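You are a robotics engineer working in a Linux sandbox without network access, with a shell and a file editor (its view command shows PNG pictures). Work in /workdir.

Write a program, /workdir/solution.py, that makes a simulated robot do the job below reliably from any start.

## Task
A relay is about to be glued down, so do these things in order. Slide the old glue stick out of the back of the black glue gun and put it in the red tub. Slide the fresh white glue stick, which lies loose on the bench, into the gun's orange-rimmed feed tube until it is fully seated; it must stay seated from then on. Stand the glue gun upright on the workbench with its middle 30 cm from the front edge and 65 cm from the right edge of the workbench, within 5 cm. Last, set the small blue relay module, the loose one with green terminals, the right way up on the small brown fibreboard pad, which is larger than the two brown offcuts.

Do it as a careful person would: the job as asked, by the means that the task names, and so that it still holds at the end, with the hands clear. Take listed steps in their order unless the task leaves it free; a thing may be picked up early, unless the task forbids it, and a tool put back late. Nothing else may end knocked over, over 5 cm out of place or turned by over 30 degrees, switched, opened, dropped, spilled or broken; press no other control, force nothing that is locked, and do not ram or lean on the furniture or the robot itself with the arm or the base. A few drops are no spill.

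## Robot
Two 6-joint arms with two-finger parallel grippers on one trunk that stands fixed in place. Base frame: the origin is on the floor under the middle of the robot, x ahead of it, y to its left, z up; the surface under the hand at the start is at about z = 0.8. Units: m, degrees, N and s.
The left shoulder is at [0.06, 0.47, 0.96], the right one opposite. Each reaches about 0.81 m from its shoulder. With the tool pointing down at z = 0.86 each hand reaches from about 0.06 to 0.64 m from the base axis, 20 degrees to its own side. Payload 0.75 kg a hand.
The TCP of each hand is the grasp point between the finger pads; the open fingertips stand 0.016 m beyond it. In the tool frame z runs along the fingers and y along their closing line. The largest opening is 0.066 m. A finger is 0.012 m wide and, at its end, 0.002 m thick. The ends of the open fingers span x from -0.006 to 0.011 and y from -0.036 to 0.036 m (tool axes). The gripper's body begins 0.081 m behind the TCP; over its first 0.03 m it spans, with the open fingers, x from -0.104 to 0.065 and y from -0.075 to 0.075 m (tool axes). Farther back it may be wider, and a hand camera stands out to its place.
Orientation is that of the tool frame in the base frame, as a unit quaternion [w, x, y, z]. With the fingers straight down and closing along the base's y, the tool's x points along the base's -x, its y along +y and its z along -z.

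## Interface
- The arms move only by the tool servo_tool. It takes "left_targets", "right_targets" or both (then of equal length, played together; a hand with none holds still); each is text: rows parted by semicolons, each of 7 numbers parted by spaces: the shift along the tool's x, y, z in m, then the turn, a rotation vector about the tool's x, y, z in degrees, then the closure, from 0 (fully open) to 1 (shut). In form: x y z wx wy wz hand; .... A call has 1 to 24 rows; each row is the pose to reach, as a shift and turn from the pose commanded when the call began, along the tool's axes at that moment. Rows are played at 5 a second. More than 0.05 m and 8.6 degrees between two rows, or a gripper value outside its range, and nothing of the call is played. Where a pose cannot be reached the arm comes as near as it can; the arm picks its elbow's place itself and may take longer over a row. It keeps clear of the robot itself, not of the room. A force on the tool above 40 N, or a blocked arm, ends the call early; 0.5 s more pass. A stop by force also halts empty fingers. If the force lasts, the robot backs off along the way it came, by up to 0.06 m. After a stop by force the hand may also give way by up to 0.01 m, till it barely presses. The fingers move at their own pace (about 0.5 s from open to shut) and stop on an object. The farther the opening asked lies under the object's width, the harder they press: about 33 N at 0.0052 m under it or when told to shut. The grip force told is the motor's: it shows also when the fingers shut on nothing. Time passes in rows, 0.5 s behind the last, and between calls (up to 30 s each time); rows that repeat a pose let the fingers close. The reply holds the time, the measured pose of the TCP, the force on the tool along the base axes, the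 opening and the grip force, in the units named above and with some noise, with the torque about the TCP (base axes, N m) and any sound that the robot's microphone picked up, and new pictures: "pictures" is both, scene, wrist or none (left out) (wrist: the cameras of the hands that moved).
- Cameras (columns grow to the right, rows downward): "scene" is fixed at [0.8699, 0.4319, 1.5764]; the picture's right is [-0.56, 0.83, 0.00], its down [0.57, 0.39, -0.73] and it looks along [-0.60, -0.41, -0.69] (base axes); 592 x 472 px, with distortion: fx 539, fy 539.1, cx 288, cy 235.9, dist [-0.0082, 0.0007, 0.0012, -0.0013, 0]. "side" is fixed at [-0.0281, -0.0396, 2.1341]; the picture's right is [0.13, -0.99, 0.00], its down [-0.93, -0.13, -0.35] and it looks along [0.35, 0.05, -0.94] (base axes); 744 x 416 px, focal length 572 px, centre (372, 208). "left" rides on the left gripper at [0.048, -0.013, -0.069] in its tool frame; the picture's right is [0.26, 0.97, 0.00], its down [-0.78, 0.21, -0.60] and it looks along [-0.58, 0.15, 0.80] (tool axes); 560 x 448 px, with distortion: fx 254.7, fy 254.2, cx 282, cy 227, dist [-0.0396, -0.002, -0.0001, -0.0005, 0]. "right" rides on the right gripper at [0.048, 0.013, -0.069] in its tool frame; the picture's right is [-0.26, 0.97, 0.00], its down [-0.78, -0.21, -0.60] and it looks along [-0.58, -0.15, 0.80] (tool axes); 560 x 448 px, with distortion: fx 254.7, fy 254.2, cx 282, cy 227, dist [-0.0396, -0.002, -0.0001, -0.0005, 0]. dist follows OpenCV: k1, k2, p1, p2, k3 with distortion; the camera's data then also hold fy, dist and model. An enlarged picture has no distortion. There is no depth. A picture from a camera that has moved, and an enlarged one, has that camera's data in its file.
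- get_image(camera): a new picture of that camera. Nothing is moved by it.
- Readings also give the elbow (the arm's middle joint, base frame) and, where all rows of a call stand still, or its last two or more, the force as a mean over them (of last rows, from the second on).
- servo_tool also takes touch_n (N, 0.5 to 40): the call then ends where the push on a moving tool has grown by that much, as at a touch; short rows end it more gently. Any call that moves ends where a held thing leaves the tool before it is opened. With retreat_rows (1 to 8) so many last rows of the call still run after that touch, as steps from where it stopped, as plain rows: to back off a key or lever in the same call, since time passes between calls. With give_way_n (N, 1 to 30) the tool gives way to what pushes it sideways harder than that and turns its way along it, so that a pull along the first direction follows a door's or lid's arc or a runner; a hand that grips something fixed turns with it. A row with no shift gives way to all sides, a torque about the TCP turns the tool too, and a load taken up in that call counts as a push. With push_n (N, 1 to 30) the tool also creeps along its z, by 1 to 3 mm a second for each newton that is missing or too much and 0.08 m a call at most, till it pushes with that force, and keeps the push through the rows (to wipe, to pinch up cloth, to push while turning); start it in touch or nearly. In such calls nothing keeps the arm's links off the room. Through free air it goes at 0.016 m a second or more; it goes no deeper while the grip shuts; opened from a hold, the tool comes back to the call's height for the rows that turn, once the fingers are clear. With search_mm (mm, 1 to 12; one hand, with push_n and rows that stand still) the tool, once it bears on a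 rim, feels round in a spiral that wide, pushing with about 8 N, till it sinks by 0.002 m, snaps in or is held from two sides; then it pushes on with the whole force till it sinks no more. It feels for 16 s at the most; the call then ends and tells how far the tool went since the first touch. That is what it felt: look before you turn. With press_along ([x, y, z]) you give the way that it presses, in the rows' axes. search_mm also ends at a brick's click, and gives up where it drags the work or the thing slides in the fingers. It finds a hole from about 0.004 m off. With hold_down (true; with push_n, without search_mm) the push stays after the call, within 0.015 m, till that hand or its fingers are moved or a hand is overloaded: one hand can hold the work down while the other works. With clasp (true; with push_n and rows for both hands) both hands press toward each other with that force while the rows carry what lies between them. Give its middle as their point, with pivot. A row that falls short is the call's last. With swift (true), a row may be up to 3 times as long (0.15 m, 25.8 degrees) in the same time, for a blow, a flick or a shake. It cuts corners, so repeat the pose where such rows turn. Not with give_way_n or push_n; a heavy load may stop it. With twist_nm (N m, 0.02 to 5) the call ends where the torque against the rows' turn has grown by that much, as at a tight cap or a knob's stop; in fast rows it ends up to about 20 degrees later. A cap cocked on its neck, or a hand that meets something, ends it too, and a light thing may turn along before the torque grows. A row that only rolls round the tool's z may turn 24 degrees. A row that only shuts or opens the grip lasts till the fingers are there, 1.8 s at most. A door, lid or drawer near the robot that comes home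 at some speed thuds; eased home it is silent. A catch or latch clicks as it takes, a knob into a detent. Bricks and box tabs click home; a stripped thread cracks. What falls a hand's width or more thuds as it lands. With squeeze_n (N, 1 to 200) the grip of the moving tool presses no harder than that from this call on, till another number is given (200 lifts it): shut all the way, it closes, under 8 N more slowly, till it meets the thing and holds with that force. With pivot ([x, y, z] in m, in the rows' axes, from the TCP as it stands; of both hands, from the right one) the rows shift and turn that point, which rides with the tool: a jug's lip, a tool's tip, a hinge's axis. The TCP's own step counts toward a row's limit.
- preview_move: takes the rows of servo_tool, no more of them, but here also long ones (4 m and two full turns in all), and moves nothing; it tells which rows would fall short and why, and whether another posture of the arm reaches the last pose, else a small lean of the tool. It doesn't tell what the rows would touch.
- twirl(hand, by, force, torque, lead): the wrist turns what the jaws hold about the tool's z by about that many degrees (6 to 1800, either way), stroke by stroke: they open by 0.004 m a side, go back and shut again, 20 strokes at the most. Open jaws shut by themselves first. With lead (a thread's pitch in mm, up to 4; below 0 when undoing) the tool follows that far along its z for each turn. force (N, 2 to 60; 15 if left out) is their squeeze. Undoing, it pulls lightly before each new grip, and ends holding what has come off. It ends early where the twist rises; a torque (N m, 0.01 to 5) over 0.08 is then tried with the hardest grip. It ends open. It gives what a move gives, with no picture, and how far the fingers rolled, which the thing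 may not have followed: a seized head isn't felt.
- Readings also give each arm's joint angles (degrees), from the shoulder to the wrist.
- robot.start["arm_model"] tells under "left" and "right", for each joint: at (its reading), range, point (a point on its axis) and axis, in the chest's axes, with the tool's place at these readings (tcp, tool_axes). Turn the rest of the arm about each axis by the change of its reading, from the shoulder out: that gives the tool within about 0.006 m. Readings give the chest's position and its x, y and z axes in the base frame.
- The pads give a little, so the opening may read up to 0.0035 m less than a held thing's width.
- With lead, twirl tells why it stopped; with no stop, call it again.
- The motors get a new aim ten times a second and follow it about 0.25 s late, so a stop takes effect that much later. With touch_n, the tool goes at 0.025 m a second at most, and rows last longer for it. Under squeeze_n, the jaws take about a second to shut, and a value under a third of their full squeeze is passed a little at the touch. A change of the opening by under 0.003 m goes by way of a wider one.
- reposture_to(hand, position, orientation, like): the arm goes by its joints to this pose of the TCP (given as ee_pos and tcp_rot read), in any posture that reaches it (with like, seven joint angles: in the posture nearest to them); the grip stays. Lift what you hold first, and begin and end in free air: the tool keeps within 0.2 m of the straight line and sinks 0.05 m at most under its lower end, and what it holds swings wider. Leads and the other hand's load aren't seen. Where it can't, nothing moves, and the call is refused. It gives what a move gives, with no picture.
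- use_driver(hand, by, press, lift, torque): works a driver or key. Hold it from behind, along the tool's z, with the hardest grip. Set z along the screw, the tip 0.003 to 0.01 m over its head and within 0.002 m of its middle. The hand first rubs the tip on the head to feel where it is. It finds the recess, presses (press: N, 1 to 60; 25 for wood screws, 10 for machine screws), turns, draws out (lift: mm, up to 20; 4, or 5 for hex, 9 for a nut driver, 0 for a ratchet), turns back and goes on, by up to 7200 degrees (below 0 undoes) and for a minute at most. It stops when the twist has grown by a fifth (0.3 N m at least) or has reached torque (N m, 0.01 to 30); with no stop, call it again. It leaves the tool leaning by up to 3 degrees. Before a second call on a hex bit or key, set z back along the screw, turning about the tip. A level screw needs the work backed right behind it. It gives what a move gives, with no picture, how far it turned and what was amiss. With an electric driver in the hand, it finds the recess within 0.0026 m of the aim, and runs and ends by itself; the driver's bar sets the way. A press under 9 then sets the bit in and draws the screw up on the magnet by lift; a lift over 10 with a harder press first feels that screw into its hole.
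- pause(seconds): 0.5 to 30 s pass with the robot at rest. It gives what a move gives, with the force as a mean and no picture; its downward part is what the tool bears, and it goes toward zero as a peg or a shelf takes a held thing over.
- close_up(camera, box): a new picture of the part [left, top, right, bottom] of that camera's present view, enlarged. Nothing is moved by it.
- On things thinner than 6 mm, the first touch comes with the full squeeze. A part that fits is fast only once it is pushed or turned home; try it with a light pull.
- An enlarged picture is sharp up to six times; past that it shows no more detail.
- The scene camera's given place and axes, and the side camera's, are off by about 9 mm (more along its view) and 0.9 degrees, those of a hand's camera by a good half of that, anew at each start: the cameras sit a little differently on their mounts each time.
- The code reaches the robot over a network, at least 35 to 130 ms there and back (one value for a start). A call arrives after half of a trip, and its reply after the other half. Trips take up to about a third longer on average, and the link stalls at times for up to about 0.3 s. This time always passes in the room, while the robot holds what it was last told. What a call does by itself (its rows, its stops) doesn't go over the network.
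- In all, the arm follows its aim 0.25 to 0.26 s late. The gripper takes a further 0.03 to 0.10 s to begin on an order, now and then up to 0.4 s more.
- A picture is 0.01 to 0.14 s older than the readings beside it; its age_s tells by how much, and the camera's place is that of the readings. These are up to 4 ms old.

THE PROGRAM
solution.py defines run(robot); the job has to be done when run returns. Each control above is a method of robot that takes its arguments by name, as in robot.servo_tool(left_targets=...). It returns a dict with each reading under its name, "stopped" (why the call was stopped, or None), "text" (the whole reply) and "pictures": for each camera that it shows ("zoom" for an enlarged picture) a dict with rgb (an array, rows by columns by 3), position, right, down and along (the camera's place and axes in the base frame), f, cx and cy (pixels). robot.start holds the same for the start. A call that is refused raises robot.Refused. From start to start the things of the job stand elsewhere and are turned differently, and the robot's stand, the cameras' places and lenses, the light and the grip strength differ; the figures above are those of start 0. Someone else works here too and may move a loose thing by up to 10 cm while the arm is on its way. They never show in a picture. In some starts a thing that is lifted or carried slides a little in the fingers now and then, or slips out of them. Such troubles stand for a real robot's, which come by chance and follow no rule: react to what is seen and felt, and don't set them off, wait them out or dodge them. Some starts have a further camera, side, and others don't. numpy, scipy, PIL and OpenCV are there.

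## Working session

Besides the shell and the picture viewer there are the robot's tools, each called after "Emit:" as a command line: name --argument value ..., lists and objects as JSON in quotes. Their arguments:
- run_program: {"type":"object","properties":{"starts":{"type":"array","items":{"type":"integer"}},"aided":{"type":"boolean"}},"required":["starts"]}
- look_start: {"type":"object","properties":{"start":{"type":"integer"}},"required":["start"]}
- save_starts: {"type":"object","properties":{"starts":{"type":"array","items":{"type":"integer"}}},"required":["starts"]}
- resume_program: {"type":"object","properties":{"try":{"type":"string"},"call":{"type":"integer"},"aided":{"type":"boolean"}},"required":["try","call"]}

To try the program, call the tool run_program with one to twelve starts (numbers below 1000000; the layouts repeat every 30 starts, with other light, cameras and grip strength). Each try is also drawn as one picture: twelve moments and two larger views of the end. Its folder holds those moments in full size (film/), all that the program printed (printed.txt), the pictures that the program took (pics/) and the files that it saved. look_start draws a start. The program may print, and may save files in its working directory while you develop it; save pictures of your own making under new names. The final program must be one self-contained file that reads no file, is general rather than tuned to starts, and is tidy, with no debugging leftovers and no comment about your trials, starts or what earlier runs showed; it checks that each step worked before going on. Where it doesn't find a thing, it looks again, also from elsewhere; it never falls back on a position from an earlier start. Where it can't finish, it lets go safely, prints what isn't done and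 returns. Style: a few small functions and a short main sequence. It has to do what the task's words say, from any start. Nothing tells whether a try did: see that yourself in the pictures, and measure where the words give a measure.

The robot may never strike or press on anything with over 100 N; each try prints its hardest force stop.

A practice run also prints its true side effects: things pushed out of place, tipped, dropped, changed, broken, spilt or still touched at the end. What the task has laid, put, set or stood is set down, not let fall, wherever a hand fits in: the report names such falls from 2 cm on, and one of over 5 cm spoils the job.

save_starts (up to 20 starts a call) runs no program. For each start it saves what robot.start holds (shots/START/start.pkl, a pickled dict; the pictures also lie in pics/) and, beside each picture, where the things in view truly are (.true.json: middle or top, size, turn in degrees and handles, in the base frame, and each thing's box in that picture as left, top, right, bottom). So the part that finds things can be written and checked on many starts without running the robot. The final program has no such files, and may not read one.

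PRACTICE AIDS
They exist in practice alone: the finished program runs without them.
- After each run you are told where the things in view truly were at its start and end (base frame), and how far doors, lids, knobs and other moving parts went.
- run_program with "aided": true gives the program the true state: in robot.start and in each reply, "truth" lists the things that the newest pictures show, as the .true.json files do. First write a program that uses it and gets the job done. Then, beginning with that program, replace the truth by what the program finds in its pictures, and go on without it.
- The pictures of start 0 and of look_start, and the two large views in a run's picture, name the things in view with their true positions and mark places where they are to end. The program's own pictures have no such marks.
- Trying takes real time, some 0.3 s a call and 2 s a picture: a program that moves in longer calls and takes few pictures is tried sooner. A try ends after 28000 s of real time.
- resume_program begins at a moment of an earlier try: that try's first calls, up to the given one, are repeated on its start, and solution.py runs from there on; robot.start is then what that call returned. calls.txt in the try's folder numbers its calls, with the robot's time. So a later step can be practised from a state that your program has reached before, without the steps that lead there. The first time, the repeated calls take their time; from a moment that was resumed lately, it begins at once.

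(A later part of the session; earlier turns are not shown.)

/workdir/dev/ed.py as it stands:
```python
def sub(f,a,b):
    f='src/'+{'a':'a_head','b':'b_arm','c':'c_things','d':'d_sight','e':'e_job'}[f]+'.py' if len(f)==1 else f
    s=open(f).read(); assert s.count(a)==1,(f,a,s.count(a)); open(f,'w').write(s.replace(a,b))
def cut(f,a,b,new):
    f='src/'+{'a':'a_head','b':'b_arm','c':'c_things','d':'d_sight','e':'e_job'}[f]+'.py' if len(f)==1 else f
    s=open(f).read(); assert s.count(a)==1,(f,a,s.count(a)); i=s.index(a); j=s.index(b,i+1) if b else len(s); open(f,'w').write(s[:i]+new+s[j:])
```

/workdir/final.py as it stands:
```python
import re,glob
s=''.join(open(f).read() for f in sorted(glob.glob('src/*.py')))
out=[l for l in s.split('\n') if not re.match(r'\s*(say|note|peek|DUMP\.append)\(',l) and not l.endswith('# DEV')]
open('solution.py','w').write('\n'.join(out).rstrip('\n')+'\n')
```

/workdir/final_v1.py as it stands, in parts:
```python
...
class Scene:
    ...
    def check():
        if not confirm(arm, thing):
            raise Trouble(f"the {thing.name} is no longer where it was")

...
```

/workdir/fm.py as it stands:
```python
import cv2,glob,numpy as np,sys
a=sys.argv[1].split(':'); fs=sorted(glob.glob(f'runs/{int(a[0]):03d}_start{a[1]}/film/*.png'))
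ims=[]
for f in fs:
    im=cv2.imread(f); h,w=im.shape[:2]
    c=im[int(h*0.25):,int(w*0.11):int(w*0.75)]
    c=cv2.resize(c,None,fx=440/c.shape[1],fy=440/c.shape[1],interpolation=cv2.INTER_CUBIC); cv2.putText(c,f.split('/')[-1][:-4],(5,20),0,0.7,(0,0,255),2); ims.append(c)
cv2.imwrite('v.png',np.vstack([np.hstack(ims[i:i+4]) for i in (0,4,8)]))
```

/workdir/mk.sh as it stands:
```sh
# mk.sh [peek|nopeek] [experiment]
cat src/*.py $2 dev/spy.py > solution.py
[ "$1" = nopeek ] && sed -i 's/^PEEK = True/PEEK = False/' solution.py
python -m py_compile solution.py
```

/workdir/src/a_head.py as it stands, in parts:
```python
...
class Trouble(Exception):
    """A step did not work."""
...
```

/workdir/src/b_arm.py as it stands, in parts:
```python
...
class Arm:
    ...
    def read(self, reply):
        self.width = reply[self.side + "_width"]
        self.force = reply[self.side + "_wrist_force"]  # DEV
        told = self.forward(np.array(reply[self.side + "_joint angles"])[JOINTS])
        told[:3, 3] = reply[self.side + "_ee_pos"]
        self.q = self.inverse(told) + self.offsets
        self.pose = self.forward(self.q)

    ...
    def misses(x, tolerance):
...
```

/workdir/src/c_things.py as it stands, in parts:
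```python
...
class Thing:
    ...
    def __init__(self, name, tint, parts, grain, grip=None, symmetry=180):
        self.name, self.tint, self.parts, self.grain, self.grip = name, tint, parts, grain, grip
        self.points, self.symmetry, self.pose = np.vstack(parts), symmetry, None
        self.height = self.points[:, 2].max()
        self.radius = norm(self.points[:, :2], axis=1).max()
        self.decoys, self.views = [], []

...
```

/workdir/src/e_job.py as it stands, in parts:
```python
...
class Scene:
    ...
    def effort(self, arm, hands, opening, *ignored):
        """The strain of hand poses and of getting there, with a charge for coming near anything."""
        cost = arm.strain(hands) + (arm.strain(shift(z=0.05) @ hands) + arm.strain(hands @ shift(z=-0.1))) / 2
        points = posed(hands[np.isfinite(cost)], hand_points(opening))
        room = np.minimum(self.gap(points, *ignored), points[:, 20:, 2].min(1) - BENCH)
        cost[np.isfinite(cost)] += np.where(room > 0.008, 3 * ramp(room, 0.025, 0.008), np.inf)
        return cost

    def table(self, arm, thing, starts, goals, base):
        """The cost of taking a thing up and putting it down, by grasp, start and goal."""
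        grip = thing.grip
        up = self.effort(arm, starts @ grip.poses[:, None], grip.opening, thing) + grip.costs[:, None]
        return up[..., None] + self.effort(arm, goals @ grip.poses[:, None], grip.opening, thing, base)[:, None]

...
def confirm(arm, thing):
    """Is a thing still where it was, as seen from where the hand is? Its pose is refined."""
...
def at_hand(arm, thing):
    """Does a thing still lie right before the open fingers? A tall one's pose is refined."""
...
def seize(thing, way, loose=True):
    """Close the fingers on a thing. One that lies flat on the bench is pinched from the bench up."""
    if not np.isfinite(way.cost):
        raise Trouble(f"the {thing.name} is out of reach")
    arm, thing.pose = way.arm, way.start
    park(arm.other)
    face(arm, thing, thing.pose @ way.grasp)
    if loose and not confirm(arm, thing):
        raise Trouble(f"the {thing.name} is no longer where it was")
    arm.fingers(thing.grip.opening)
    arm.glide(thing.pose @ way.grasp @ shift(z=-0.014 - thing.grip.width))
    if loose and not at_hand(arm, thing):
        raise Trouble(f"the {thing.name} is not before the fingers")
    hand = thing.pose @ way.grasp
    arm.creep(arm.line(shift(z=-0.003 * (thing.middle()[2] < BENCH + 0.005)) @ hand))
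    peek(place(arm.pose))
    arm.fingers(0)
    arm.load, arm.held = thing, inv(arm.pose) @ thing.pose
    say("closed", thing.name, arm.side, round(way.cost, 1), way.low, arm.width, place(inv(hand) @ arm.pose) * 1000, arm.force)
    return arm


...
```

```bash
cd /workdir && mkdir -p old6 && cp src/*.py old6/ && python - <<'E'
exec(open('dev/ed.py').read())
sub('c','self.decoys, self.views = [], []','self.decoys, self.views, self.missed_by = [], [], []')
sub('e','''        """The cost of taking a thing up and putting it down, by grasp, start and goal."""
        grip = thing.grip
        up = self.effort(arm, starts @ grip.poses[:, None], grip.opening, thing) + grip.costs[:, None]
''','''        """The cost of taking a thing up and putting it down, by grasp, start and goal; it grows with the arm's misses."""
        grip, doubt = thing.grip, thing.missed_by.count(arm) ** 3 / 2
        up = self.effort(arm, starts @ grip.poses[:, None], grip.opening, thing) + grip.costs[:, None] + doubt
''')
sub('e','''    if not np.isfinite(way.cost):
        raise Trouble(f"the {thing.name} is out of reach")
''','''    def check(seen):
        if loose and not seen(arm, thing):
            thing.missed_by.append(arm)
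            raise Trouble(f"the {arm.side} hand does not see the {thing.name} where it was")

    if not np.isfinite(way.cost):
        raise Trouble(f"the {thing.name} is out of reach")
''')
sub('e','''    if loose and not confirm(arm, thing):
        raise Trouble(f"the {thing.name} is no longer where it was")
''','''    check(confirm)
''')
sub('e','''    if loose and not at_hand(arm, thing):
        raise Trouble(f"the {thing.name} is not before the fingers")
''','''    check(at_hand)
''')
E
sh mk.sh nopeek; python fm.py 49:856
```

```text
(no output)
```

Emit:
run_program --starts '[860]' --aided true

```text
start 860: the program ran to its end; ended at 681 s after 397 calls; force stops 0; side effects: none; picture: runs/050_start860/film.png
truly, at the start (base frame, m): hot glue stick middle [0.621, 0.096, 0.904], turned 113.0 degrees; spent cell tub middle [0.426, -0.331, 0.82], turned -69.0 degrees; hot glue stick middle [0.516, 0.002, 0.804], turned -88.0 degrees; glue gun feed tube top [0.608, 0.125, 0.866], turned -96.0 degrees; glue gun middle [0.619, 0.101, 0.86], turned 113.0 degrees; workbench middle [0.67, 0.21, 0.4], turned -90.0 degrees; relay module middle [0.245, -0.038, 0.808], turned 45.0 degrees; fibreboard mounting pad middle [0.346, 0.22, 0.803], turned 56.0 degrees; fibreboard offcut middle [0.53, 0.55, 0.801], turned -20.0 degrees; wired circuit board middle [0.61, 0.7, 0.81], turned -84.0 degrees; heatproof board middle [0.61, 0.69, 0.802], turned -90.0 degrees; test button middle [0.566, -0.239, 0.823], slid to -0.0 (shut 0.0, open 0.002); cell tester middle [0.579, -0.21, 0.815], turned -90.0 degrees; fibreboard offcut middle [0.6, 0.538, 0.801], turned 20.0 degrees; reel of solder middle [0.628, 0.86, 0.814], turned -90.0 degrees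; soldering iron lead middle [0.622, 0.959, 0.806]
truly, at the end (base frame, m): hot glue stick middle [0.427, -0.331, 0.806], turned 80.0 degrees; spent cell tub middle [0.426, -0.331, 0.82], turned -69.0 degrees; hot glue stick middle [0.514, -0.031, 0.903], turned 176.0 degrees; glue gun feed tube top [0.482, -0.029, 0.864], turned -32.0 degrees; glue gun middle [0.509, -0.031, 0.858], turned 177.0 degrees; workbench middle [0.67, 0.21, 0.4], turned -90.0 degrees; relay module middle [0.346, 0.221, 0.814], turned 130.0 degrees; fibreboard mounting pad middle [0.346, 0.22, 0.803], turned 56.0 degrees; cap middle [0.365, -0.5, 0.929], turned -90.0 degrees; bottle of rinse water middle [0.365, -0.5, 0.868], turned -90.0 degrees; flux cleaning toothbrush middle [0.275, -0.55, 0.808], turned -82.0 degrees; lab beaker middle [0.38, -0.605, 0.847], turned -90.0 degrees; load switch middle [0.538, 0.4, 0.824], turned to -12.0 degrees (shut -12.0, open 12.0); charge switch middle [0.538, 0.355, 0.824], turned to -12.0 degrees (shut -12.0, open 12.0); fibreboard offcut middle [0.53, 0.55, 0.801], turned -20.0 degrees; speed dial middle [0.538, 0.305, 0.829], turned to 0.0 degrees (shut 0.0, open 240.0)
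truly, parts that move: test button slides from 0 (shut) to 2 (open) mm: -0 at the start, -0 to -0 on the way, -0 at the end; load switch turns from -12 (shut) to 12 (open) degrees: -12 at the start, -12 to -12 on the way, -12 at the end; charge switch turns from -12 (shut) to 12 (open) degrees: -12 at the start, -12 to -12 on the way, -12 at the end; speed dial turns from 0 (shut) to 240 (open) degrees: 0 at the start, 0 to 0 on the way, 0 at the end; glue gun trigger turns from 0 (shut) to 16 (open) degrees: -0 at the start, -0 to -0 on the way, -0 at the end; fan test button slides from 0 (shut) to 2 (open) mm: -0 at the start, -0 to -0 on the way, -0 at the end; back holder bay spring slides from -2 (shut) to 1 (open) mm: -0.1 at the start, -0.1 to -0.1 on the way, -0.1 at the end; tester bay spring slides from -2 (shut) to 1 (open) mm: -1.6 at the start, -1.6 to -1.6 on the way, -1.6 at the end
45 While trying to bring the glue gun within reach of both hands: the right hand does not see the fresh stick where it was
60 While trying to bring the glue gun within reach of both hands: the right hand does not see the fresh stick where it was
```

```bash
cd /workdir && cut -c1-150 runs/050_start860/say.txt | grep -v "creep" | sed -n 10,200p
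```

```text
!! 45 While trying to bring the glue gun within reach of both hands: the right hand does not see the fresh stick where it was
[53] find glue gun 0.68 at [619. 108. 800.] 115.7 lean 0.0 err [ 0.   7.  -0.9] 2.7 tilt 0
[56] find fresh stick 0.73 at [516.8   6.  800. ] 92.6 lean 0.0 err [ 0.8  4.  -0.5] 0.6 tilt 0
not confirmed fresh stick 0.03630230156639344 [  2.  -30.4   0. ]
!! 60 While trying to bring the glue gun within reach of both hands: the right hand does not see the fresh stick where it was
[68] find glue gun 0.68 at [618.5 109.  800. ] 115.7 lean 0.0 err [-0.5  8.  -0.9] 2.7 tilt 0
[71] find fresh stick 0.74 at [516.4   6.  800. ] 92.6 lean 0.0 err [ 0.4  4.  -0.5] 0.6 tilt 0
[74] confirm fresh stick 0.80 at [516.4   6.  800. ] -87.6 lean 0.0 err [ 0.4  4.  -0.5] 0.4 tilt 0
[77] at_hand fresh stick 0.77 at [516.4   6.  800. ] -87.6 lean 0.0 err [ 0.4  4.  -0.5] 0.4 tilt 0
closed fresh stick left 8.4 True 0.0059 [ 1.7 -1.9 -2.3] [9.3, -8.9, -0.3]
down 0.0059 [-0.5 -0.5 -0.6]
[106] confirm glue gun 0.70 at [618.1 106.5 800. ] 113.9 lean 0.5 err [-0.5  5.7 -0.9] 0.9 tilt 0
[109] at_hand glue gun 0.75 at [619.  107.1 800. ] 114.4 lean -0.1 err [-0.1  6.1 -0.9] 1.4 tilt 0
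closed glue gun left 3.3 True 0.0396 [0.8 0.2 0.1] [11.0, -5.2, 0.2]
down 0.0363 [ 0.8 -2.4 29.9]
[140] find glue gun 0.81 at [422.5  18.5 800. ] 169.5 lean 0.0 err [ 0.5 -1.5  0.1] -8.5 tilt 7
watch cost 5.3 cos 0.26
[147] refined glue gun 0.00 at [422.4  19.1 800. ] 170.7 lean -0.2 err [ 0.4 -1.   0.1] -7.3 tilt 7
[147] rim glue gun 0.00 at [424.3  18.9 799.8] 170.7 lean -0.2 err [ 2.3 -1.3 -0.1] -7.3 tilt 7
      gauge 0.99 [ 1.5 -0.6 -0.7]
      gauge 0.91 [1.  2.2 2.8]
      gauge 0.99 [ 1.5 -0.   0. ]
      gauge 0.91 [ 1. -0.  0.]
rear [37.  -0.7 -2.5] [-0.   3.1 -0.8] foot [ 0.1 -0.2 -0.5]
watch cost 5.5 cos 0.26
[153] rim glue gun 0.00 at [423.9  19.4 798. ] 170.7 lean -0.2 err [ 1.9 -0.8 -2. ] -7.3 tilt 7
own look [-0.4  0.5 -1.8]
closed old stick right 11.0 False 0.0059 [ 1.9 -0.5 -0.1] [3.3, 6.3, -0.3]
[168] confirm tub 0.83 at [ 430.5 -326.5  800. ] 111.9 lean 0.0 err [4.5 4.5 0. ] 0.9 tilt 0
down 0.0059 [-0.3 -0.4 -1.4]
[188] find glue gun 0.72 at [419.4  25.2 800. ] 170.2 lean 0.0 err [-1.6  3.2  1.1] -1.8 tilt 1
watch cost 5.2 cos 0.26
[195] refined glue gun 0.00 at [421.6  22.1 800. ] 171.9 lean 1.6 err [0.8 1.7 1.1] -0.1 tilt 1
[195] rim glue gun 0.00 at [422.4  21.5 799.2] 171.9 lean 1.6 err [1.6 1.1 0.3] -0.1 tilt 1
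      gauge 0.56 [ 24.5  -8.2 -14.1]
      gauge 0.3 [ 24.  -19.4  -8.3]
      gauge 0.51 [ 5.  -4.   2.4]
      gauge 0.42 [ -1.5  -2.2 -17.2]
rear [ 56.5 -11.3  18.9] [ -2.4 -22.4 -10.2] foot [ 5.1 -2.  -2.8]
[199] find tub 0.75 at [ 429.5 -327.5  800. ] 111.2 lean 0.0 err [3.5 3.5 0. ] 0.2 tilt 0
share tub 0.08692153
[206] find fresh stick 0.78 at [329.6  99.  800. ] 31.1 lean 0.0 err [ 0.6  2.  -0.5] 1.1 tilt 8
[209] confirm fresh stick 0.81 at [329.4  98.4 800. ] -149.1 lean 0.0 err [ 0.4  1.4 -0.5] 0.9 tilt 8
[212] at_hand fresh stick 0.71 at [329.4  98.4 800. ] -149.1 lean 0.0 err [ 0.4  1.4 -0.5] 0.9 tilt 8
closed fresh stick left 8.4 False 0.0059 [ 0.2 -1.5 -1.4] [2.7, -4.7, -0.6]
watch cost 7.1 cos 0.5
[228] rim glue gun 0.00 at [422.6  22.8 797.7] 171.9 lean 1.6 err [ 1.8  2.4 -1.2] -0.1 tilt 1
      gauge 0.96 [3.5 1.2 0.7]
      gauge 0.84 [5.  0.2 1. ]
      gauge 0.96 [ 1.5 -0.   0.3]
      gauge 0.84 [ 2.5 -0.4 -1. ]
tip fix [ 2.   1.2 -0.9] [0.  0.9 0.8]
   entered [-9.4 -1.4 -1.1]
watch cost 6.4 cos 0.5
[240] rim glue gun 0.00 at [422.4  23.3 797.2] 171.9 lean 1.6 err [ 1.6  2.9 -1.8] -0.1 tilt 1
      gauge 0.8 [-0.5  0.6  0.3]
      gauge 0.98 [-0.5  0.4  1. ]
      gauge 0.8 [-0.5 -0.   0. ]
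      gauge 0.98 [-0.5 -0.2 -0.3]
   seen [-9.9 -0.9 -1.6] aim [0. 0.]
   entered [8.7 0.3 0.5]
watch cost 7.1 cos 0.26
[261] rim glue gun 0.00 at [422.2  23.2 798.2] 171.9 lean 1.6 err [ 1.4  2.8 -0.7] -0.1 tilt 1
      gauge 0.89 [-6.  -0.2  0.7]
      gauge 0.87 [-6.  -1.   0.7]
      gauge 0.97 [-0.5 -0.4 -0.3]
      gauge 0.95 [-0.5 -0.   0. ]
   seen [ 9.5 -0.2  0.7] aim [0. 0.]
[262] slid glue gun 0.00 at [422.2  23.2 798.2] 171.9 lean 1.6 err [ 1.4  2.8 -0.7] -0.1 tilt 1
[271] find glue gun 0.70 at [418.9  25.8 800. ] 170.2 lean 0.0 err [-2.1  3.8  1.1] -1.8 tilt 1
watch cost 5.1 cos 0.26
[278] refined glue gun 0.00 at [421.2  24.4 800. ] 171.6 lean 0.3 err [0.3 2.7 1.1] -0.4 tilt 1
[278] rim glue gun 0.00 at [421.9  24.3 799.4] 171.6 lean 0.3 err [1.  2.7 0.5] -0.4 tilt 1
      gauge 1.0 [2.  1.2 0.7]
      gauge 1.0 [1.5 0.2 0.7]
      gauge 1.0 [ 2. -0.  0.]
      gauge 1.0 [ 1. -0.  0.]
rear [37.5  0.5 -1.1] [0.  0.3 0.8] foot [ 0.  -0.  -0.9]
[281] find glue gun 0.65 at [420.5  24.7 800. ] 172.8 lean 0.0 err [-0.5  2.7  1.1] 0.8 tilt 1
[286] confirm glue gun 0.76 at [420.7  22.8 800. ] 170.8 lean 1.1 err [-0.2  1.9  1.1] -1.2 tilt 1
[289] at_hand glue gun 0.81 at [420.6  24.2 800. ] 172.1 lean 0.3 err [-0.4  2.5  1.1] 0.1 tilt 1
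closed glue gun right 1.5 True 0.0392 [-0.9 -1.3 -0.1] [-0.8, -4.9, 0.3]
down 0.0377 [ 2.4  2.3 20. ]
[321] find glue gun 0.71 at [510.5 -22.5 800. ] -178.5 lean 0.0 err [1.5 8.5 1.1] 4.5 tilt 1
watch cost 5.7 cos 0.5
[329] refined glue gun 0.00 at [511.3 -23.4 800. ] 178.5 lean -1.3 err [2.3 6.2 1.1] 1.5 tilt 1
[329] rim glue gun 0.00 at [510.7 -22.8 798.5] 178.5 lean -1.3 err [ 1.7  6.8 -0.4] 1.5 tilt 1
      gauge 0.98 [ 1.  -0.   0.3]
      gauge 0.83 [ 9.  -0.6  0. ]
      gauge 0.98 [ 1. -0.  0.]
      gauge 0.84 [ 9.5 -0.   0. ]
rear [37.   0.2 -0.7] [-0.   0.1  0.4] foot [ 0.  -0.1 -0.6]
[333] find pad 0.86 at [344.8 222.8 800. ] 56.0 lean 0.0 err [-1.2  2.8  0. ] 0.0 tilt 0
[337] find relay 0.84 at [246.2 -37.8 800. ] 134.7 lean 0.0 err [1.3 0.2 0.5] -0.3 tilt 0
[341] confirm relay 0.84 at [247.  -37.8 800. ] -45.3 lean 0.0 err [2.  0.2 0.5] -0.3 tilt 0
[344] at_hand relay 0.78 at [247.  -37.8 800. ] -45.3 lean 0.0 err [2.  0.2 0.5] -0.3 tilt 0
closed relay left 0.4 True 0.0137 [-1.5  0.9 -0.4] [1.4, -4.6, -0.2]
down 0.0137 [ 1.4 -0.5  1.7]
[374] find pad 0.60 at [344.8 222.  800. ] 56.0 lean 0.0 err [-1.2  2.   0. ] 0.0 tilt 0
[377] find relay 0.84 at [344.3 224.5 800. ] 40.7 lean 0.0 err [-1.7  3.5 -5.5] 0.7 tilt 0
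on pad [1.8 1.8 0. ]
share pad 0.035269067
[384] find glue gun 0.65 at [509.2 -26.7 800. ] 178.2 lean 0.0 err [0.2 4.3 1.1] 1.2 tilt 1
watch cost 6.0 cos 0.5
[391] refined glue gun 0.00 at [511.2 -24.8 800. ] 178.0 lean -0.5 err [2.2 5.7 1.1] 1.0 tilt 1
[391] rim glue gun 0.00 at [511.  -24.1 798.1] 178.0 lean -0.5 err [ 2.   6.4 -0.8] 1.0 tilt 1
      gauge 0.84 [ 2.5 -1.   0. ]
      gauge 0.95 [ 0.  -0.4  0. ]
      gauge 0.85 [ 3.5 -0.   0. ]
      gauge 0.95 [ 1.5 -0.   0. ]
rear [36.5 -0.2 -1. ] [-0. -0.  0.] foot [ 0.  -0.2 -1. ]
```

View /workdir/v.png

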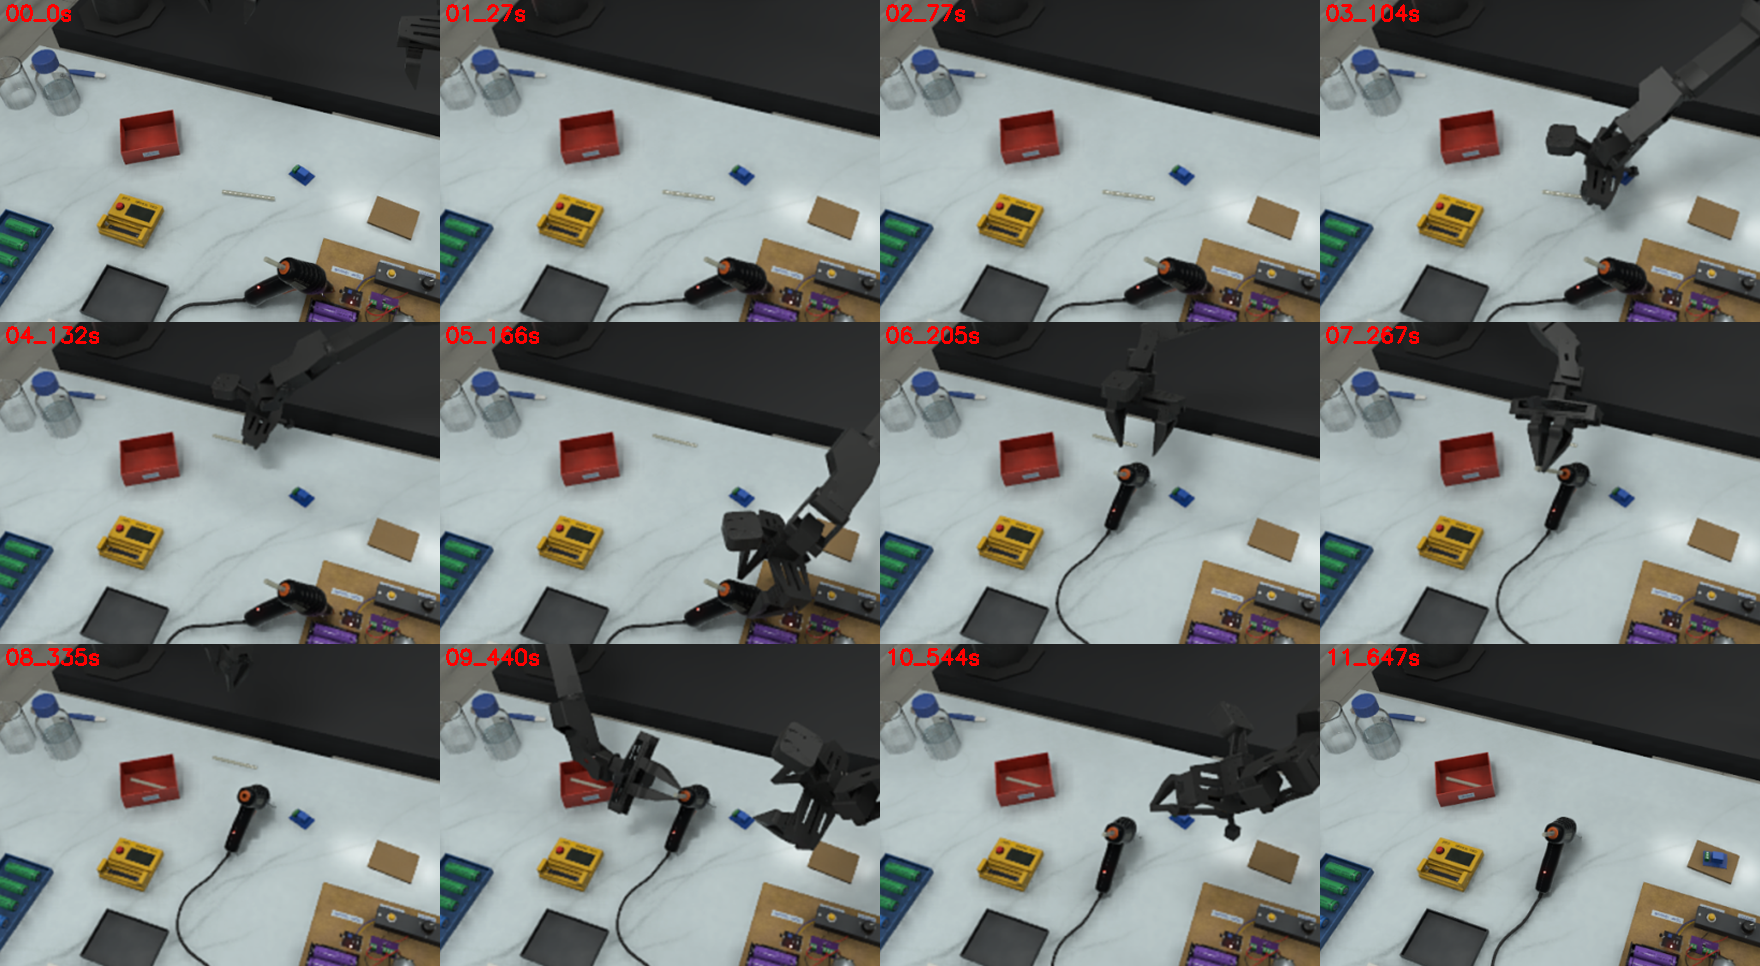

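```bash
cd /workdir && python final.py && python -m py_compile solution.py && cp solution.py final_v5.py && wc -l solution.py && grep -nE "say\(|note\(|peek|DUMP|DEV|truth|open\(" solution.py; python -m pyflakes solution.py 2>&1 | head; awk '{ if (length($0)>125) print FILENAME": "FNR": "length($0) }' solution.py
```

```text
1201 solution.py
python3.13: No module named pyflakes
```

Emit:
run_program --starts '[608311,495515,830073,501321,478578,493545,676716,593728,321197,655062,707874,463169]'

```text
start 608311: the program ran to its end; ended at 720 s after 413 calls; force stops 0; side effects: none; picture: runs/051_start608311/film.png
truly, at the start (base frame, m): hot glue stick middle [0.671, 0.096, 0.904], turned 113.0 degrees; spent cell tub middle [0.465, -0.225, 0.82], turned 106.0 degrees; hot glue stick middle [0.365, 0.061, 0.804], turned -22.0 degrees; glue gun feed tube top [0.658, 0.125, 0.866], turned -96.0 degrees; glue gun middle [0.669, 0.101, 0.86], turned 113.0 degrees; workbench middle [0.72, 0.21, 0.4], turned -90.0 degrees; relay module middle [0.358, -0.141, 0.808], turned 164.0 degrees; fibreboard mounting pad middle [0.444, 0.214, 0.803], turned 158.0 degrees; fan test button middle [0.588, 0.248, 0.825], slid to -0.0 (shut 0.0, open 0.002); speed dial middle [0.588, 0.305, 0.829], turned to 0.0 degrees (shut 0.0, open 240.0); glue gun trigger middle [0.668, 0.102, 0.839], turned to -0.0 degrees (shut 0.0, open 16.0); red motor wire middle [0.657, 0.243, 0.838]; charge switch middle [0.588, 0.355, 0.824], turned to -12.0 degrees (shut -12.0, open 12.0); battery board middle [0.64, 0.285, 0.822], turned -90.0 degrees; front holder bay spring middle [0.677, 0.14, 0.814], slid to -0.0001 (shut -0.002, open 0.001); lithium cell with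 the torn sleeve middle [0.676, 0.176, 0.814], turned 92.0 degrees
truly, at the end (base frame, m): hot glue stick middle [0.464, -0.227, 0.806], turned -106.0 degrees; spent cell tub middle [0.465, -0.225, 0.82], turned 106.0 degrees; hot glue stick middle [0.566, -0.024, 0.903], turned -167.0 degrees; glue gun feed tube top [0.535, -0.032, 0.864], turned -15.0 degrees; glue gun middle [0.561, -0.025, 0.858], turned -166.0 degrees; workbench middle [0.72, 0.21, 0.4], turned -90.0 degrees; relay module middle [0.446, 0.214, 0.814], turned 173.0 degrees; fibreboard mounting pad middle [0.444, 0.213, 0.803], turned 158.0 degrees; cap middle [0.415, -0.5, 0.929], turned -90.0 degrees; bottle of rinse water middle [0.415, -0.5, 0.868], turned -90.0 degrees; flux cleaning toothbrush middle [0.325, -0.55, 0.808], turned -82.0 degrees; lab beaker middle [0.43, -0.605, 0.847], turned -90.0 degrees; load switch middle [0.588, 0.4, 0.824], turned to -12.0 degrees (shut -12.0, open 12.0); charge switch middle [0.588, 0.355, 0.824], turned to -12.0 degrees (shut -12.0, open 12.0)
truly, parts that move: fan test button slides from 0 (shut) to 2 (open) mm: -0 at the start, -0 to -0 on the way, -0 at the end; speed dial turns from 0 (shut) to 240 (open) degrees: 0 at the start, 0 to 0 on the way, 0 at the end; glue gun trigger turns from 0 (shut) to 16 (open) degrees: -0 at the start, -0 to -0 on the way, -0 at the end; charge switch turns from -12 (shut) to 12 (open) degrees: -12 at the start, -12 to -12 on the way, -12 at the end; front holder bay spring slides from -2 (shut) to 1 (open) mm: -0.1 at the start, -0.1 to -0.1 on the way, -0.1 at the end; load switch turns from -12 (shut) to 12 (open) degrees: -12 at the start, -12 to -12 on the way, -12 at the end; test button slides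 from 0 (shut) to 2 (open) mm: -0 at the start, -0 to -0 on the way, -0 at the end; tester bay spring slides from -2 (shut) to 1 (open) mm: -1.6 at the start, -1.6 to -1.6 on the way, -1.6 at the end

start 495515: the program ran to its end; ended at 677 s after 395 calls; force stops 0; side effects: none; picture: runs/051_start495515/film.png
truly, at the start (base frame, m): hot glue stick middle [0.621, 0.146, 0.904], turned 113.0 degrees; spent cell tub middle [0.404, -0.166, 0.82], turned 87.0 degrees; hot glue stick middle [0.417, -0.008, 0.804], turned 135.0 degrees; glue gun feed tube top [0.608, 0.175, 0.866], turned -96.0 degrees; glue gun middle [0.619, 0.151, 0.86], turned 113.0 degrees; workbench middle [0.67, 0.26, 0.4], turned -90.0 degrees; relay module middle [0.354, 0.102, 0.808], turned -73.0 degrees; fibreboard mounting pad middle [0.376, 0.266, 0.803], turned 55.0 degrees; fan test button middle [0.538, 0.298, 0.825], slid to -0.0 (shut 0.0, open 0.002); speed dial middle [0.538, 0.355, 0.829], turned to 0.0 degrees (shut 0.0, open 240.0); test button middle [0.566, -0.189, 0.823], slid to -0.0 (shut 0.0, open 0.002); red motor wire middle [0.608, 0.293, 0.838]; glue gun trigger middle [0.618, 0.152, 0.839], turned to -0.0 degrees (shut 0.0, open 16.0); cell tester middle [0.579, -0.16, 0.815], turned -90.0 degrees; charge switch middle [0.538, 0.405, 0.824], turned to -12.0 degrees (shut -12.0, open 12.0); battery board middle [0.59, 0.335, 0.822], turned -90.0 degrees
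truly, at the end (base frame, m): hot glue stick middle [0.406, -0.166, 0.806], turned 119.0 degrees; spent cell tub middle [0.404, -0.166, 0.82], turned 87.0 degrees; hot glue stick middle [0.517, 0.021, 0.903], turned 176.0 degrees; glue gun feed tube top [0.486, 0.022, 0.864], turned -32.0 degrees; glue gun middle [0.512, 0.021, 0.858], turned 177.0 degrees; workbench middle [0.67, 0.26, 0.4], turned -90.0 degrees; relay module middle [0.376, 0.267, 0.814], turned 11.0 degrees; fibreboard mounting pad middle [0.376, 0.266, 0.803], turned 55.0 degrees; cap middle [0.365, -0.45, 0.929], turned -90.0 degrees; bottle of rinse water middle [0.365, -0.45, 0.868], turned -90.0 degrees; flux cleaning toothbrush middle [0.275, -0.5, 0.808], turned -82.0 degrees; lab beaker middle [0.38, -0.555, 0.847], turned -90.0 degrees; load switch middle [0.538, 0.45, 0.824], turned to -12.0 degrees (shut -12.0, open 12.0); charge switch middle [0.538, 0.405, 0.824], turned to -12.0 degrees (shut -12.0, open 12.0); speed dial middle [0.538, 0.355, 0.829], turned to 0.0 degrees (shut 0.0, open 240.0); fan test button middle [0.538, 0.298, 0.825], slid to -0.0 (shut 0.0, open 0.002)
truly, parts that move: fan test button slides from 0 (shut) to 2 (open) mm: -0 at the start, -0 to -0 on the way, -0 at the end; speed dial turns from 0 (shut) to 240 (open) degrees: 0 at the start, 0 to 0 on the way, 0 at the end; test button slides from 0 (shut) to 2 (open) mm: -0 at the start, -0 to -0 on the way, -0 at the end; glue gun trigger turns from 0 (shut) to 16 (open) degrees: -0 at the start, -0 to -0 on the way, -0 at the end; charge switch turns from -12 (shut) to 12 (open) degrees: -12 at the start, -12 to -12 on the way, -12 at the end; load switch turns from -12 (shut) to 12 (open) degrees: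 -12 at the start, -12 to -12 on the way, -12 at the end; tester bay spring slides from -2 (shut) to 1 (open) mm: -1.6 at the start, -1.6 to -1.6 on the way, -1.6 at the end; front holder bay spring slides from -2 (shut) to 1 (open) mm: -0.1 at the start, -0.1 to -0.1 on the way, -0.1 at the end
While trying to set the relay the right way up on the pad: the left hand does not see the relay where it was

start 830073: the program ran to its end; ended at 684 s after 383 calls; force stops 0; side effects: none; picture: runs/051_start830073/film.png
truly, at the start (base frame, m): hot glue stick middle [0.621, 0.096, 0.904], turned 113.0 degrees; spent cell tub middle [0.451, -0.254, 0.82], turned -70.0 degrees; hot glue stick middle [0.524, 0.048, 0.804], turned -124.0 degrees; glue gun feed tube top [0.608, 0.125, 0.866], turned -96.0 degrees; glue gun middle [0.619, 0.101, 0.86], turned 113.0 degrees; workbench middle [0.67, 0.21, 0.4], turned -90.0 degrees; relay module middle [0.283, -0.063, 0.808], turned -156.0 degrees; fibreboard mounting pad middle [0.368, 0.272, 0.803], turned 52.0 degrees; test button middle [0.566, -0.239, 0.823], slid to -0.0 (shut 0.0, open 0.002); cell tester middle [0.579, -0.21, 0.815], turned -90.0 degrees; tester bay spring middle [0.605, -0.242, 0.822], slid to -0.0016 (shut -0.002, open 0.001); fan test button middle [0.538, 0.248, 0.825], slid to -0.0 (shut 0.0, open 0.002); speed dial middle [0.538, 0.305, 0.829], turned to 0.0 degrees (shut 0.0, open 240.0); cap middle [0.365, -0.5, 0.929], turned -90.0 degrees; charge switch middle [0.538, 0.355, 0.824], turned to -12.0 degrees (shut -12.0, open 12.0); glue gun trigger middle [0.618, 0.102, 0.839], turned to -0.0 degrees (shut 0.0, open 16.0)
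truly, at the end (base frame, m): hot glue stick middle [0.435, -0.252, 0.805], turned -102.0 degrees; spent cell tub middle [0.451, -0.254, 0.82], turned -70.0 degrees; hot glue stick middle [0.517, -0.023, 0.903], turned 2.0 degrees; glue gun feed tube top [0.485, -0.024, 0.864], turned -26.0 degrees; glue gun middle [0.512, -0.023, 0.858], turned -178.0 degrees; workbench middle [0.67, 0.21, 0.4], turned -90.0 degrees; relay module middle [0.367, 0.272, 0.814], turned -8.0 degrees; fibreboard mounting pad middle [0.368, 0.272, 0.803], turned 52.0 degrees; cap middle [0.365, -0.5, 0.929], turned -90.0 degrees; bottle of rinse water middle [0.365, -0.5, 0.868], turned -90.0 degrees; flux cleaning toothbrush middle [0.275, -0.55, 0.808], turned -82.0 degrees; lab beaker middle [0.38, -0.605, 0.847], turned -90.0 degrees; load switch middle [0.538, 0.4, 0.824], turned to -12.0 degrees (shut -12.0, open 12.0); charge switch middle [0.538, 0.355, 0.824], turned to -12.0 degrees (shut -12.0, open 12.0); speed dial middle [0.538, 0.305, 0.829], turned to 0.0 degrees (shut 0.0, open 240.0)
truly, parts that move: test button slides from 0 (shut) to 2 (open) mm: -0 at the start, -0 to -0 on the way, -0 at the end; tester bay spring slides from -2 (shut) to 1 (open) mm: -1.6 at the start, -1.6 to -1.6 on the way, -1.6 at the end; fan test button slides from 0 (shut) to 2 (open) mm: -0 at the start, -0 to -0 on the way, -0 at the end; speed dial turns from 0 (shut) to 240 (open) degrees: 0 at the start, 0 to 0 on the way, 0 at the end; charge switch turns from -12 (shut) to 12 (open) degrees: -12 at the start, -12 to -12 on the way, -12 at the end; glue gun trigger turns from 0 (shut) to 16 (open) degrees: -0 at the start, -0 to -0 on the way, -0 at the end; load switch turns from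 -12 (shut) to 12 (open) degrees: -12 at the start, -12 to -12 on the way, -12 at the end; front holder bay spring slides from -2 (shut) to 1 (open) mm: -0.1 at the start, -0.1 to -0.1 on the way, -0.1 at the end

start 501321: the program ran to its end; ended at 738 s after 411 calls; force stops 0; side effects: none; picture: runs/051_start501321/film.png
truly, at the start (base frame, m): hot glue stick middle [0.671, 0.096, 0.904], turned 113.0 degrees; spent cell tub middle [0.36, -0.158, 0.82], turned -31.0 degrees; hot glue stick middle [0.562, 0.033, 0.804], turned -147.0 degrees; glue gun feed tube top [0.658, 0.125, 0.866], turned -96.0 degrees; glue gun middle [0.669, 0.101, 0.86], turned 113.0 degrees; workbench middle [0.72, 0.21, 0.4], turned -90.0 degrees; relay module middle [0.33, 0.05, 0.808], turned 28.0 degrees; fibreboard mounting pad middle [0.465, 0.194, 0.803], turned -22.0 degrees; fan test button middle [0.588, 0.248, 0.825], slid to -0.0 (shut 0.0, open 0.002); speed dial middle [0.588, 0.305, 0.829], turned to 0.0 degrees (shut 0.0, open 240.0); charge switch middle [0.588, 0.355, 0.824], turned to -12.0 degrees (shut -12.0, open 12.0); red motor wire middle [0.657, 0.243, 0.838]; glue gun trigger middle [0.668, 0.102, 0.839], turned to -0.0 degrees (shut 0.0, open 16.0); battery board middle [0.64, 0.285, 0.822], turned -90.0 degrees; load switch middle [0.588, 0.4, 0.824], turned to -12.0 degrees (shut -12.0, open 12.0); black battery wire middle [0.676, 0.248, 0.831]
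truly, at the end (base frame, m): hot glue stick middle [0.36, -0.16, 0.806], turned -64.0 degrees; spent cell tub middle [0.36, -0.158, 0.82], turned -31.0 degrees; hot glue stick middle [0.567, -0.037, 0.903], turned -5.0 degrees; glue gun feed tube top [0.536, -0.034, 0.864], turned -33.0 degrees; glue gun middle [0.562, -0.036, 0.858], turned 176.0 degrees; workbench middle [0.72, 0.21, 0.4], turned -90.0 degrees; relay module middle [0.466, 0.194, 0.814], turned 53.0 degrees; fibreboard mounting pad middle [0.465, 0.194, 0.803], turned -22.0 degrees; cap middle [0.415, -0.5, 0.929], turned -90.0 degrees; bottle of rinse water middle [0.415, -0.5, 0.868], turned -90.0 degrees; flux cleaning toothbrush middle [0.325, -0.55, 0.808], turned -82.0 degrees; lab beaker middle [0.43, -0.605, 0.847], turned -90.0 degrees; load switch middle [0.588, 0.4, 0.824], turned to -12.0 degrees (shut -12.0, open 12.0); charge switch middle [0.588, 0.355, 0.824], turned to -12.0 degrees (shut -12.0, open 12.0)
truly, parts that move: fan test button slides from 0 (shut) to 2 (open) mm: -0 at the start, -0 to -0 on the way, -0 at the end; speed dial turns from 0 (shut) to 240 (open) degrees: 0 at the start, 0 to 0 on the way, 0 at the end; charge switch turns from -12 (shut) to 12 (open) degrees: -12 at the start, -12 to -12 on the way, -12 at the end; glue gun trigger turns from 0 (shut) to 16 (open) degrees: -0 at the start, -0 to -0 on the way, -0 at the end; load switch turns from -12 (shut) to 12 (open) degrees: -12 at the start, -12 to -12 on the way, -12 at the end; test button slides from 0 (shut) to 2 (open) mm: -0 at the start, -0 to -0 on the way, -0 at the end; tester bay spring slides from -2 (shut) to 1 (open) mm: -1.6 at the start, -1.6 to -1.6 on the way, -1.6 at the end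; centre holder bay spring slides from -2 (shut) to 1 (open) mm: -0.1 at the start, -0.1 to -0.1 on the way, -0.1 at the end

start 478578: the program ran to its end; ended at 785 s after 453 calls; force stops 0; side effects: none; picture: runs/051_start478578/film.png
truly, at the start (base frame, m): hot glue stick middle [0.671, 0.096, 0.904], turned 113.0 degrees; spent cell tub middle [0.34, -0.211, 0.82], turned 95.0 degrees; hot glue stick middle [0.44, -0.042, 0.804], turned 76.0 degrees; glue gun feed tube top [0.658, 0.125, 0.866], turned -96.0 degrees; glue gun middle [0.669, 0.101, 0.86], turned 113.0 degrees; workbench middle [0.72, 0.21, 0.4], turned -90.0 degrees; relay module middle [0.374, 0.012, 0.808], turned -74.0 degrees; fibreboard mounting pad middle [0.415, 0.168, 0.803], turned 18.0 degrees; fan test button middle [0.588, 0.248, 0.825], slid to -0.0 (shut 0.0, open 0.002); speed dial middle [0.588, 0.305, 0.829], turned to 0.0 degrees (shut 0.0, open 240.0); charge switch middle [0.588, 0.355, 0.824], turned to -12.0 degrees (shut -12.0, open 12.0); red motor wire middle [0.657, 0.243, 0.838]; glue gun trigger middle [0.668, 0.102, 0.839], turned to -0.0 degrees (shut 0.0, open 16.0); battery board middle [0.64, 0.285, 0.822], turned -90.0 degrees; test button middle [0.616, -0.239, 0.823], slid to -0.0 (shut 0.0, open 0.002); cell tester middle [0.629, -0.21, 0.815], turned -90.0 degrees
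truly, at the end (base frame, m): hot glue stick middle [0.341, -0.212, 0.806], turned -53.0 degrees; spent cell tub middle [0.34, -0.211, 0.82], turned 95.0 degrees; hot glue stick middle [0.566, -0.031, 0.903], turned -179.0 degrees; glue gun feed tube top [0.534, -0.031, 0.864], turned -28.0 degrees; glue gun middle [0.561, -0.031, 0.858], turned -179.0 degrees; workbench middle [0.72, 0.21, 0.4], turned -90.0 degrees; relay module middle [0.416, 0.168, 0.814], turned -71.0 degrees; fibreboard mounting pad middle [0.416, 0.168, 0.803], turned 19.0 degrees; cap middle [0.415, -0.5, 0.929], turned -90.0 degrees; bottle of rinse water middle [0.415, -0.5, 0.868], turned -90.0 degrees; flux cleaning toothbrush middle [0.325, -0.55, 0.808], turned -82.0 degrees; lab beaker middle [0.43, -0.605, 0.847], turned -90.0 degrees; load switch middle [0.588, 0.4, 0.824], turned to -12.0 degrees (shut -12.0, open 12.0); charge switch middle [0.588, 0.355, 0.824], turned to -12.0 degrees (shut -12.0, open 12.0)
truly, parts that move: fan test button slides from 0 (shut) to 2 (open) mm: -0 at the start, -0 to -0 on the way, -0 at the end; speed dial turns from 0 (shut) to 240 (open) degrees: 0 at the start, 0 to 0 on the way, 0 at the end; charge switch turns from -12 (shut) to 12 (open) degrees: -12 at the start, -12 to -12 on the way, -12 at the end; glue gun trigger turns from 0 (shut) to 16 (open) degrees: -0 at the start, -0 to -0 on the way, -0 at the end; test button slides from 0 (shut) to 2 (open) mm: -0 at the start, -0 to -0 on the way, -0 at the end; load switch turns from -12 (shut) to 12 (open) degrees: -12 at the start, -12 to -12 on the way, -12 at the end; tester bay spring slides from -2 (shut) to 1 (open) mm: -1.6 at the start, -1.6 to -1.6 on the way, -1.6 at the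 end; centre holder bay spring slides from -2 (shut) to 1 (open) mm: -0.1 at the start, -0.1 to -0.1 on the way, -0.1 at the end

start 493545: the program ran to its end; ended at 585 s after 343 calls; force stops 0; side effects: none; picture: runs/051_start493545/film.png
truly, at the start (base frame, m): hot glue stick middle [0.621, 0.096, 0.904], turned 113.0 degrees; spent cell tub middle [0.413, -0.206, 0.82], turned 25.0 degrees; hot glue stick middle [0.33, 0.007, 0.804], turned 84.0 degrees; glue gun feed tube top [0.608, 0.125, 0.866], turned -96.0 degrees; glue gun middle [0.619, 0.101, 0.86], turned 113.0 degrees; workbench middle [0.67, 0.21, 0.4], turned -90.0 degrees; relay module middle [0.276, 0.026, 0.808], turned 29.0 degrees; fibreboard mounting pad middle [0.351, 0.182, 0.803], turned 32.0 degrees; fan test button middle [0.538, 0.248, 0.825], slid to -0.0 (shut 0.0, open 0.002); speed dial middle [0.538, 0.305, 0.829], turned to 0.0 degrees (shut 0.0, open 240.0); charge switch middle [0.538, 0.355, 0.824], turned to -12.0 degrees (shut -12.0, open 12.0); red motor wire middle [0.607, 0.243, 0.838]; battery board middle [0.59, 0.285, 0.822], turned -90.0 degrees; test button middle [0.566, -0.239, 0.823], slid to -0.0 (shut 0.0, open 0.002); load switch middle [0.538, 0.4, 0.824], turned to -12.0 degrees (shut -12.0, open 12.0); cell tester middle [0.579, -0.21, 0.815], turned -90.0 degrees
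truly, at the end (base frame, m): hot glue stick middle [0.412, -0.206, 0.806], turned 174.0 degrees; spent cell tub middle [0.413, -0.206, 0.82], turned 25.0 degrees; hot glue stick middle [0.519, -0.024, 0.903], turned 179.0 degrees; glue gun feed tube top [0.488, -0.024, 0.864], turned -30.0 degrees; glue gun middle [0.514, -0.024, 0.858], turned 179.0 degrees; workbench middle [0.67, 0.21, 0.4], turned -90.0 degrees; relay module middle [0.353, 0.182, 0.814], turned -13.0 degrees; fibreboard mounting pad middle [0.351, 0.182, 0.803], turned 32.0 degrees; cap middle [0.365, -0.5, 0.929], turned -90.0 degrees; bottle of rinse water middle [0.365, -0.5, 0.868], turned -90.0 degrees; flux cleaning toothbrush middle [0.275, -0.55, 0.808], turned -82.0 degrees; lab beaker middle [0.38, -0.605, 0.847], turned -90.0 degrees; load switch middle [0.538, 0.4, 0.824], turned to -12.0 degrees (shut -12.0, open 12.0); charge switch middle [0.538, 0.355, 0.824], turned to -12.0 degrees (shut -12.0, open 12.0); fibreboard offcut middle [0.53, 0.55, 0.801], turned -20.0 degrees; speed dial middle [0.538, 0.305, 0.829], turned to 0.0 degrees (shut 0.0, open 240.0)
truly, parts that move: fan test button slides from 0 (shut) to 2 (open) mm: -0 at the start, -0 to -0 on the way, -0 at the end; speed dial turns from 0 (shut) to 240 (open) degrees: 0 at the start, 0 to 0 on the way, 0 at the end; charge switch turns from -12 (shut) to 12 (open) degrees: -12 at the start, -12 to -12 on the way, -12 at the end; test button slides from 0 (shut) to 2 (open) mm: -0 at the start, -0 to -0 on the way, -0 at the end; load switch turns from -12 (shut) to 12 (open) degrees: -12 at the start, -12 to -12 on the way, -12 at the end; tester bay spring slides from -2 (shut) to 1 (open) mm: -1.6 at the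 start, -1.6 to -1.6 on the way, -1.6 at the end; glue gun trigger turns from 0 (shut) to 16 (open) degrees: -0 at the start, -0 to -0 on the way, -0 at the end; back holder bay spring slides from -2 (shut) to 1 (open) mm: -0.1 at the start, -0.1 to -0.1 on the way, -0.1 at the end

start 676716: the program ran to its end; ended at 764 s after 441 calls; force stops 0; side effects: none; picture: runs/051_start676716/film.png
truly, at the start (base frame, m): hot glue stick middle [0.671, 0.146, 0.904], turned 113.0 degrees; spent cell tub middle [0.507, -0.155, 0.82], turned -177.0 degrees; hot glue stick middle [0.436, 0.082, 0.804], turned 44.0 degrees; glue gun feed tube top [0.658, 0.175, 0.866], turned -96.0 degrees; glue gun middle [0.669, 0.151, 0.86], turned 113.0 degrees; workbench middle [0.72, 0.26, 0.4], turned -90.0 degrees; relay module middle [0.367, -0.093, 0.808], turned -79.0 degrees; fibreboard mounting pad middle [0.382, 0.231, 0.803], turned -8.0 degrees; cap middle [0.415, -0.45, 0.929], turned -90.0 degrees; fan test button middle [0.588, 0.298, 0.825], slid to -0.0 (shut 0.0, open 0.002); speed dial middle [0.588, 0.355, 0.829], turned to 0.0 degrees (shut 0.0, open 240.0); bottle of rinse water middle [0.415, -0.45, 0.868], turned -90.0 degrees; test button middle [0.616, -0.189, 0.823], slid to -0.0 (shut 0.0, open 0.002)
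truly, at the end (base frame, m): hot glue stick middle [0.506, -0.154, 0.806], turned -144.0 degrees; spent cell tub middle [0.507, -0.155, 0.82], turned -177.0 degrees; hot glue stick middle [0.551, 0.013, 0.903], turned -5.0 degrees; glue gun feed tube top [0.52, 0.016, 0.864], turned -34.0 degrees; glue gun middle [0.546, 0.013, 0.858], turned 174.0 degrees; workbench middle [0.72, 0.26, 0.4], turned -90.0 degrees; relay module middle [0.384, 0.229, 0.814], turned -39.0 degrees; fibreboard mounting pad middle [0.382, 0.231, 0.803], turned -8.0 degrees; cap middle [0.415, -0.45, 0.929], turned -90.0 degrees; bottle of rinse water middle [0.415, -0.45, 0.868], turned -90.0 degrees; flux cleaning toothbrush middle [0.325, -0.5, 0.808], turned -82.0 degrees; lab beaker middle [0.43, -0.555, 0.847], turned -90.0 degrees; load switch middle [0.588, 0.45, 0.824], turned to -12.0 degrees (shut -12.0, open 12.0); charge switch middle [0.588, 0.405, 0.824], turned to -12.0 degrees (shut -12.0, open 12.0); speed dial middle [0.588, 0.355, 0.829], turned to 0.0 degrees (shut 0.0, open 240.0)
truly, parts that move: fan test button slides from 0 (shut) to 2 (open) mm: -0 at the start, -0 to -0 on the way, -0 at the end; speed dial turns from 0 (shut) to 240 (open) degrees: 0 at the start, 0 to 0 on the way, 0 at the end; test button slides from 0 (shut) to 2 (open) mm: -0 at the start, -0 to -0 on the way, -0 at the end; load switch turns from -12 (shut) to 12 (open) degrees: -12 at the start, -12 to -12 on the way, -12 at the end; charge switch turns from -12 (shut) to 12 (open) degrees: -12 at the start, -12 to -12 on the way, -12 at the end; glue gun trigger turns from 0 (shut) to 16 (open) degrees: -0 at the start, -0 to -0 on the way, -0 at the end; tester bay spring slides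 from -2 (shut) to 1 (open) mm: -1.6 at the start, -1.6 to -1.6 on the way, -1.6 at the end; front holder bay spring slides from -2 (shut) to 1 (open) mm: -0.1 at the start, -0.1 to -0.1 on the way, -0.1 at the end

start 593728: the program ran to its end; ended at 688 s after 405 calls; force stops 0; side effects: none; picture: runs/051_start593728/film.png
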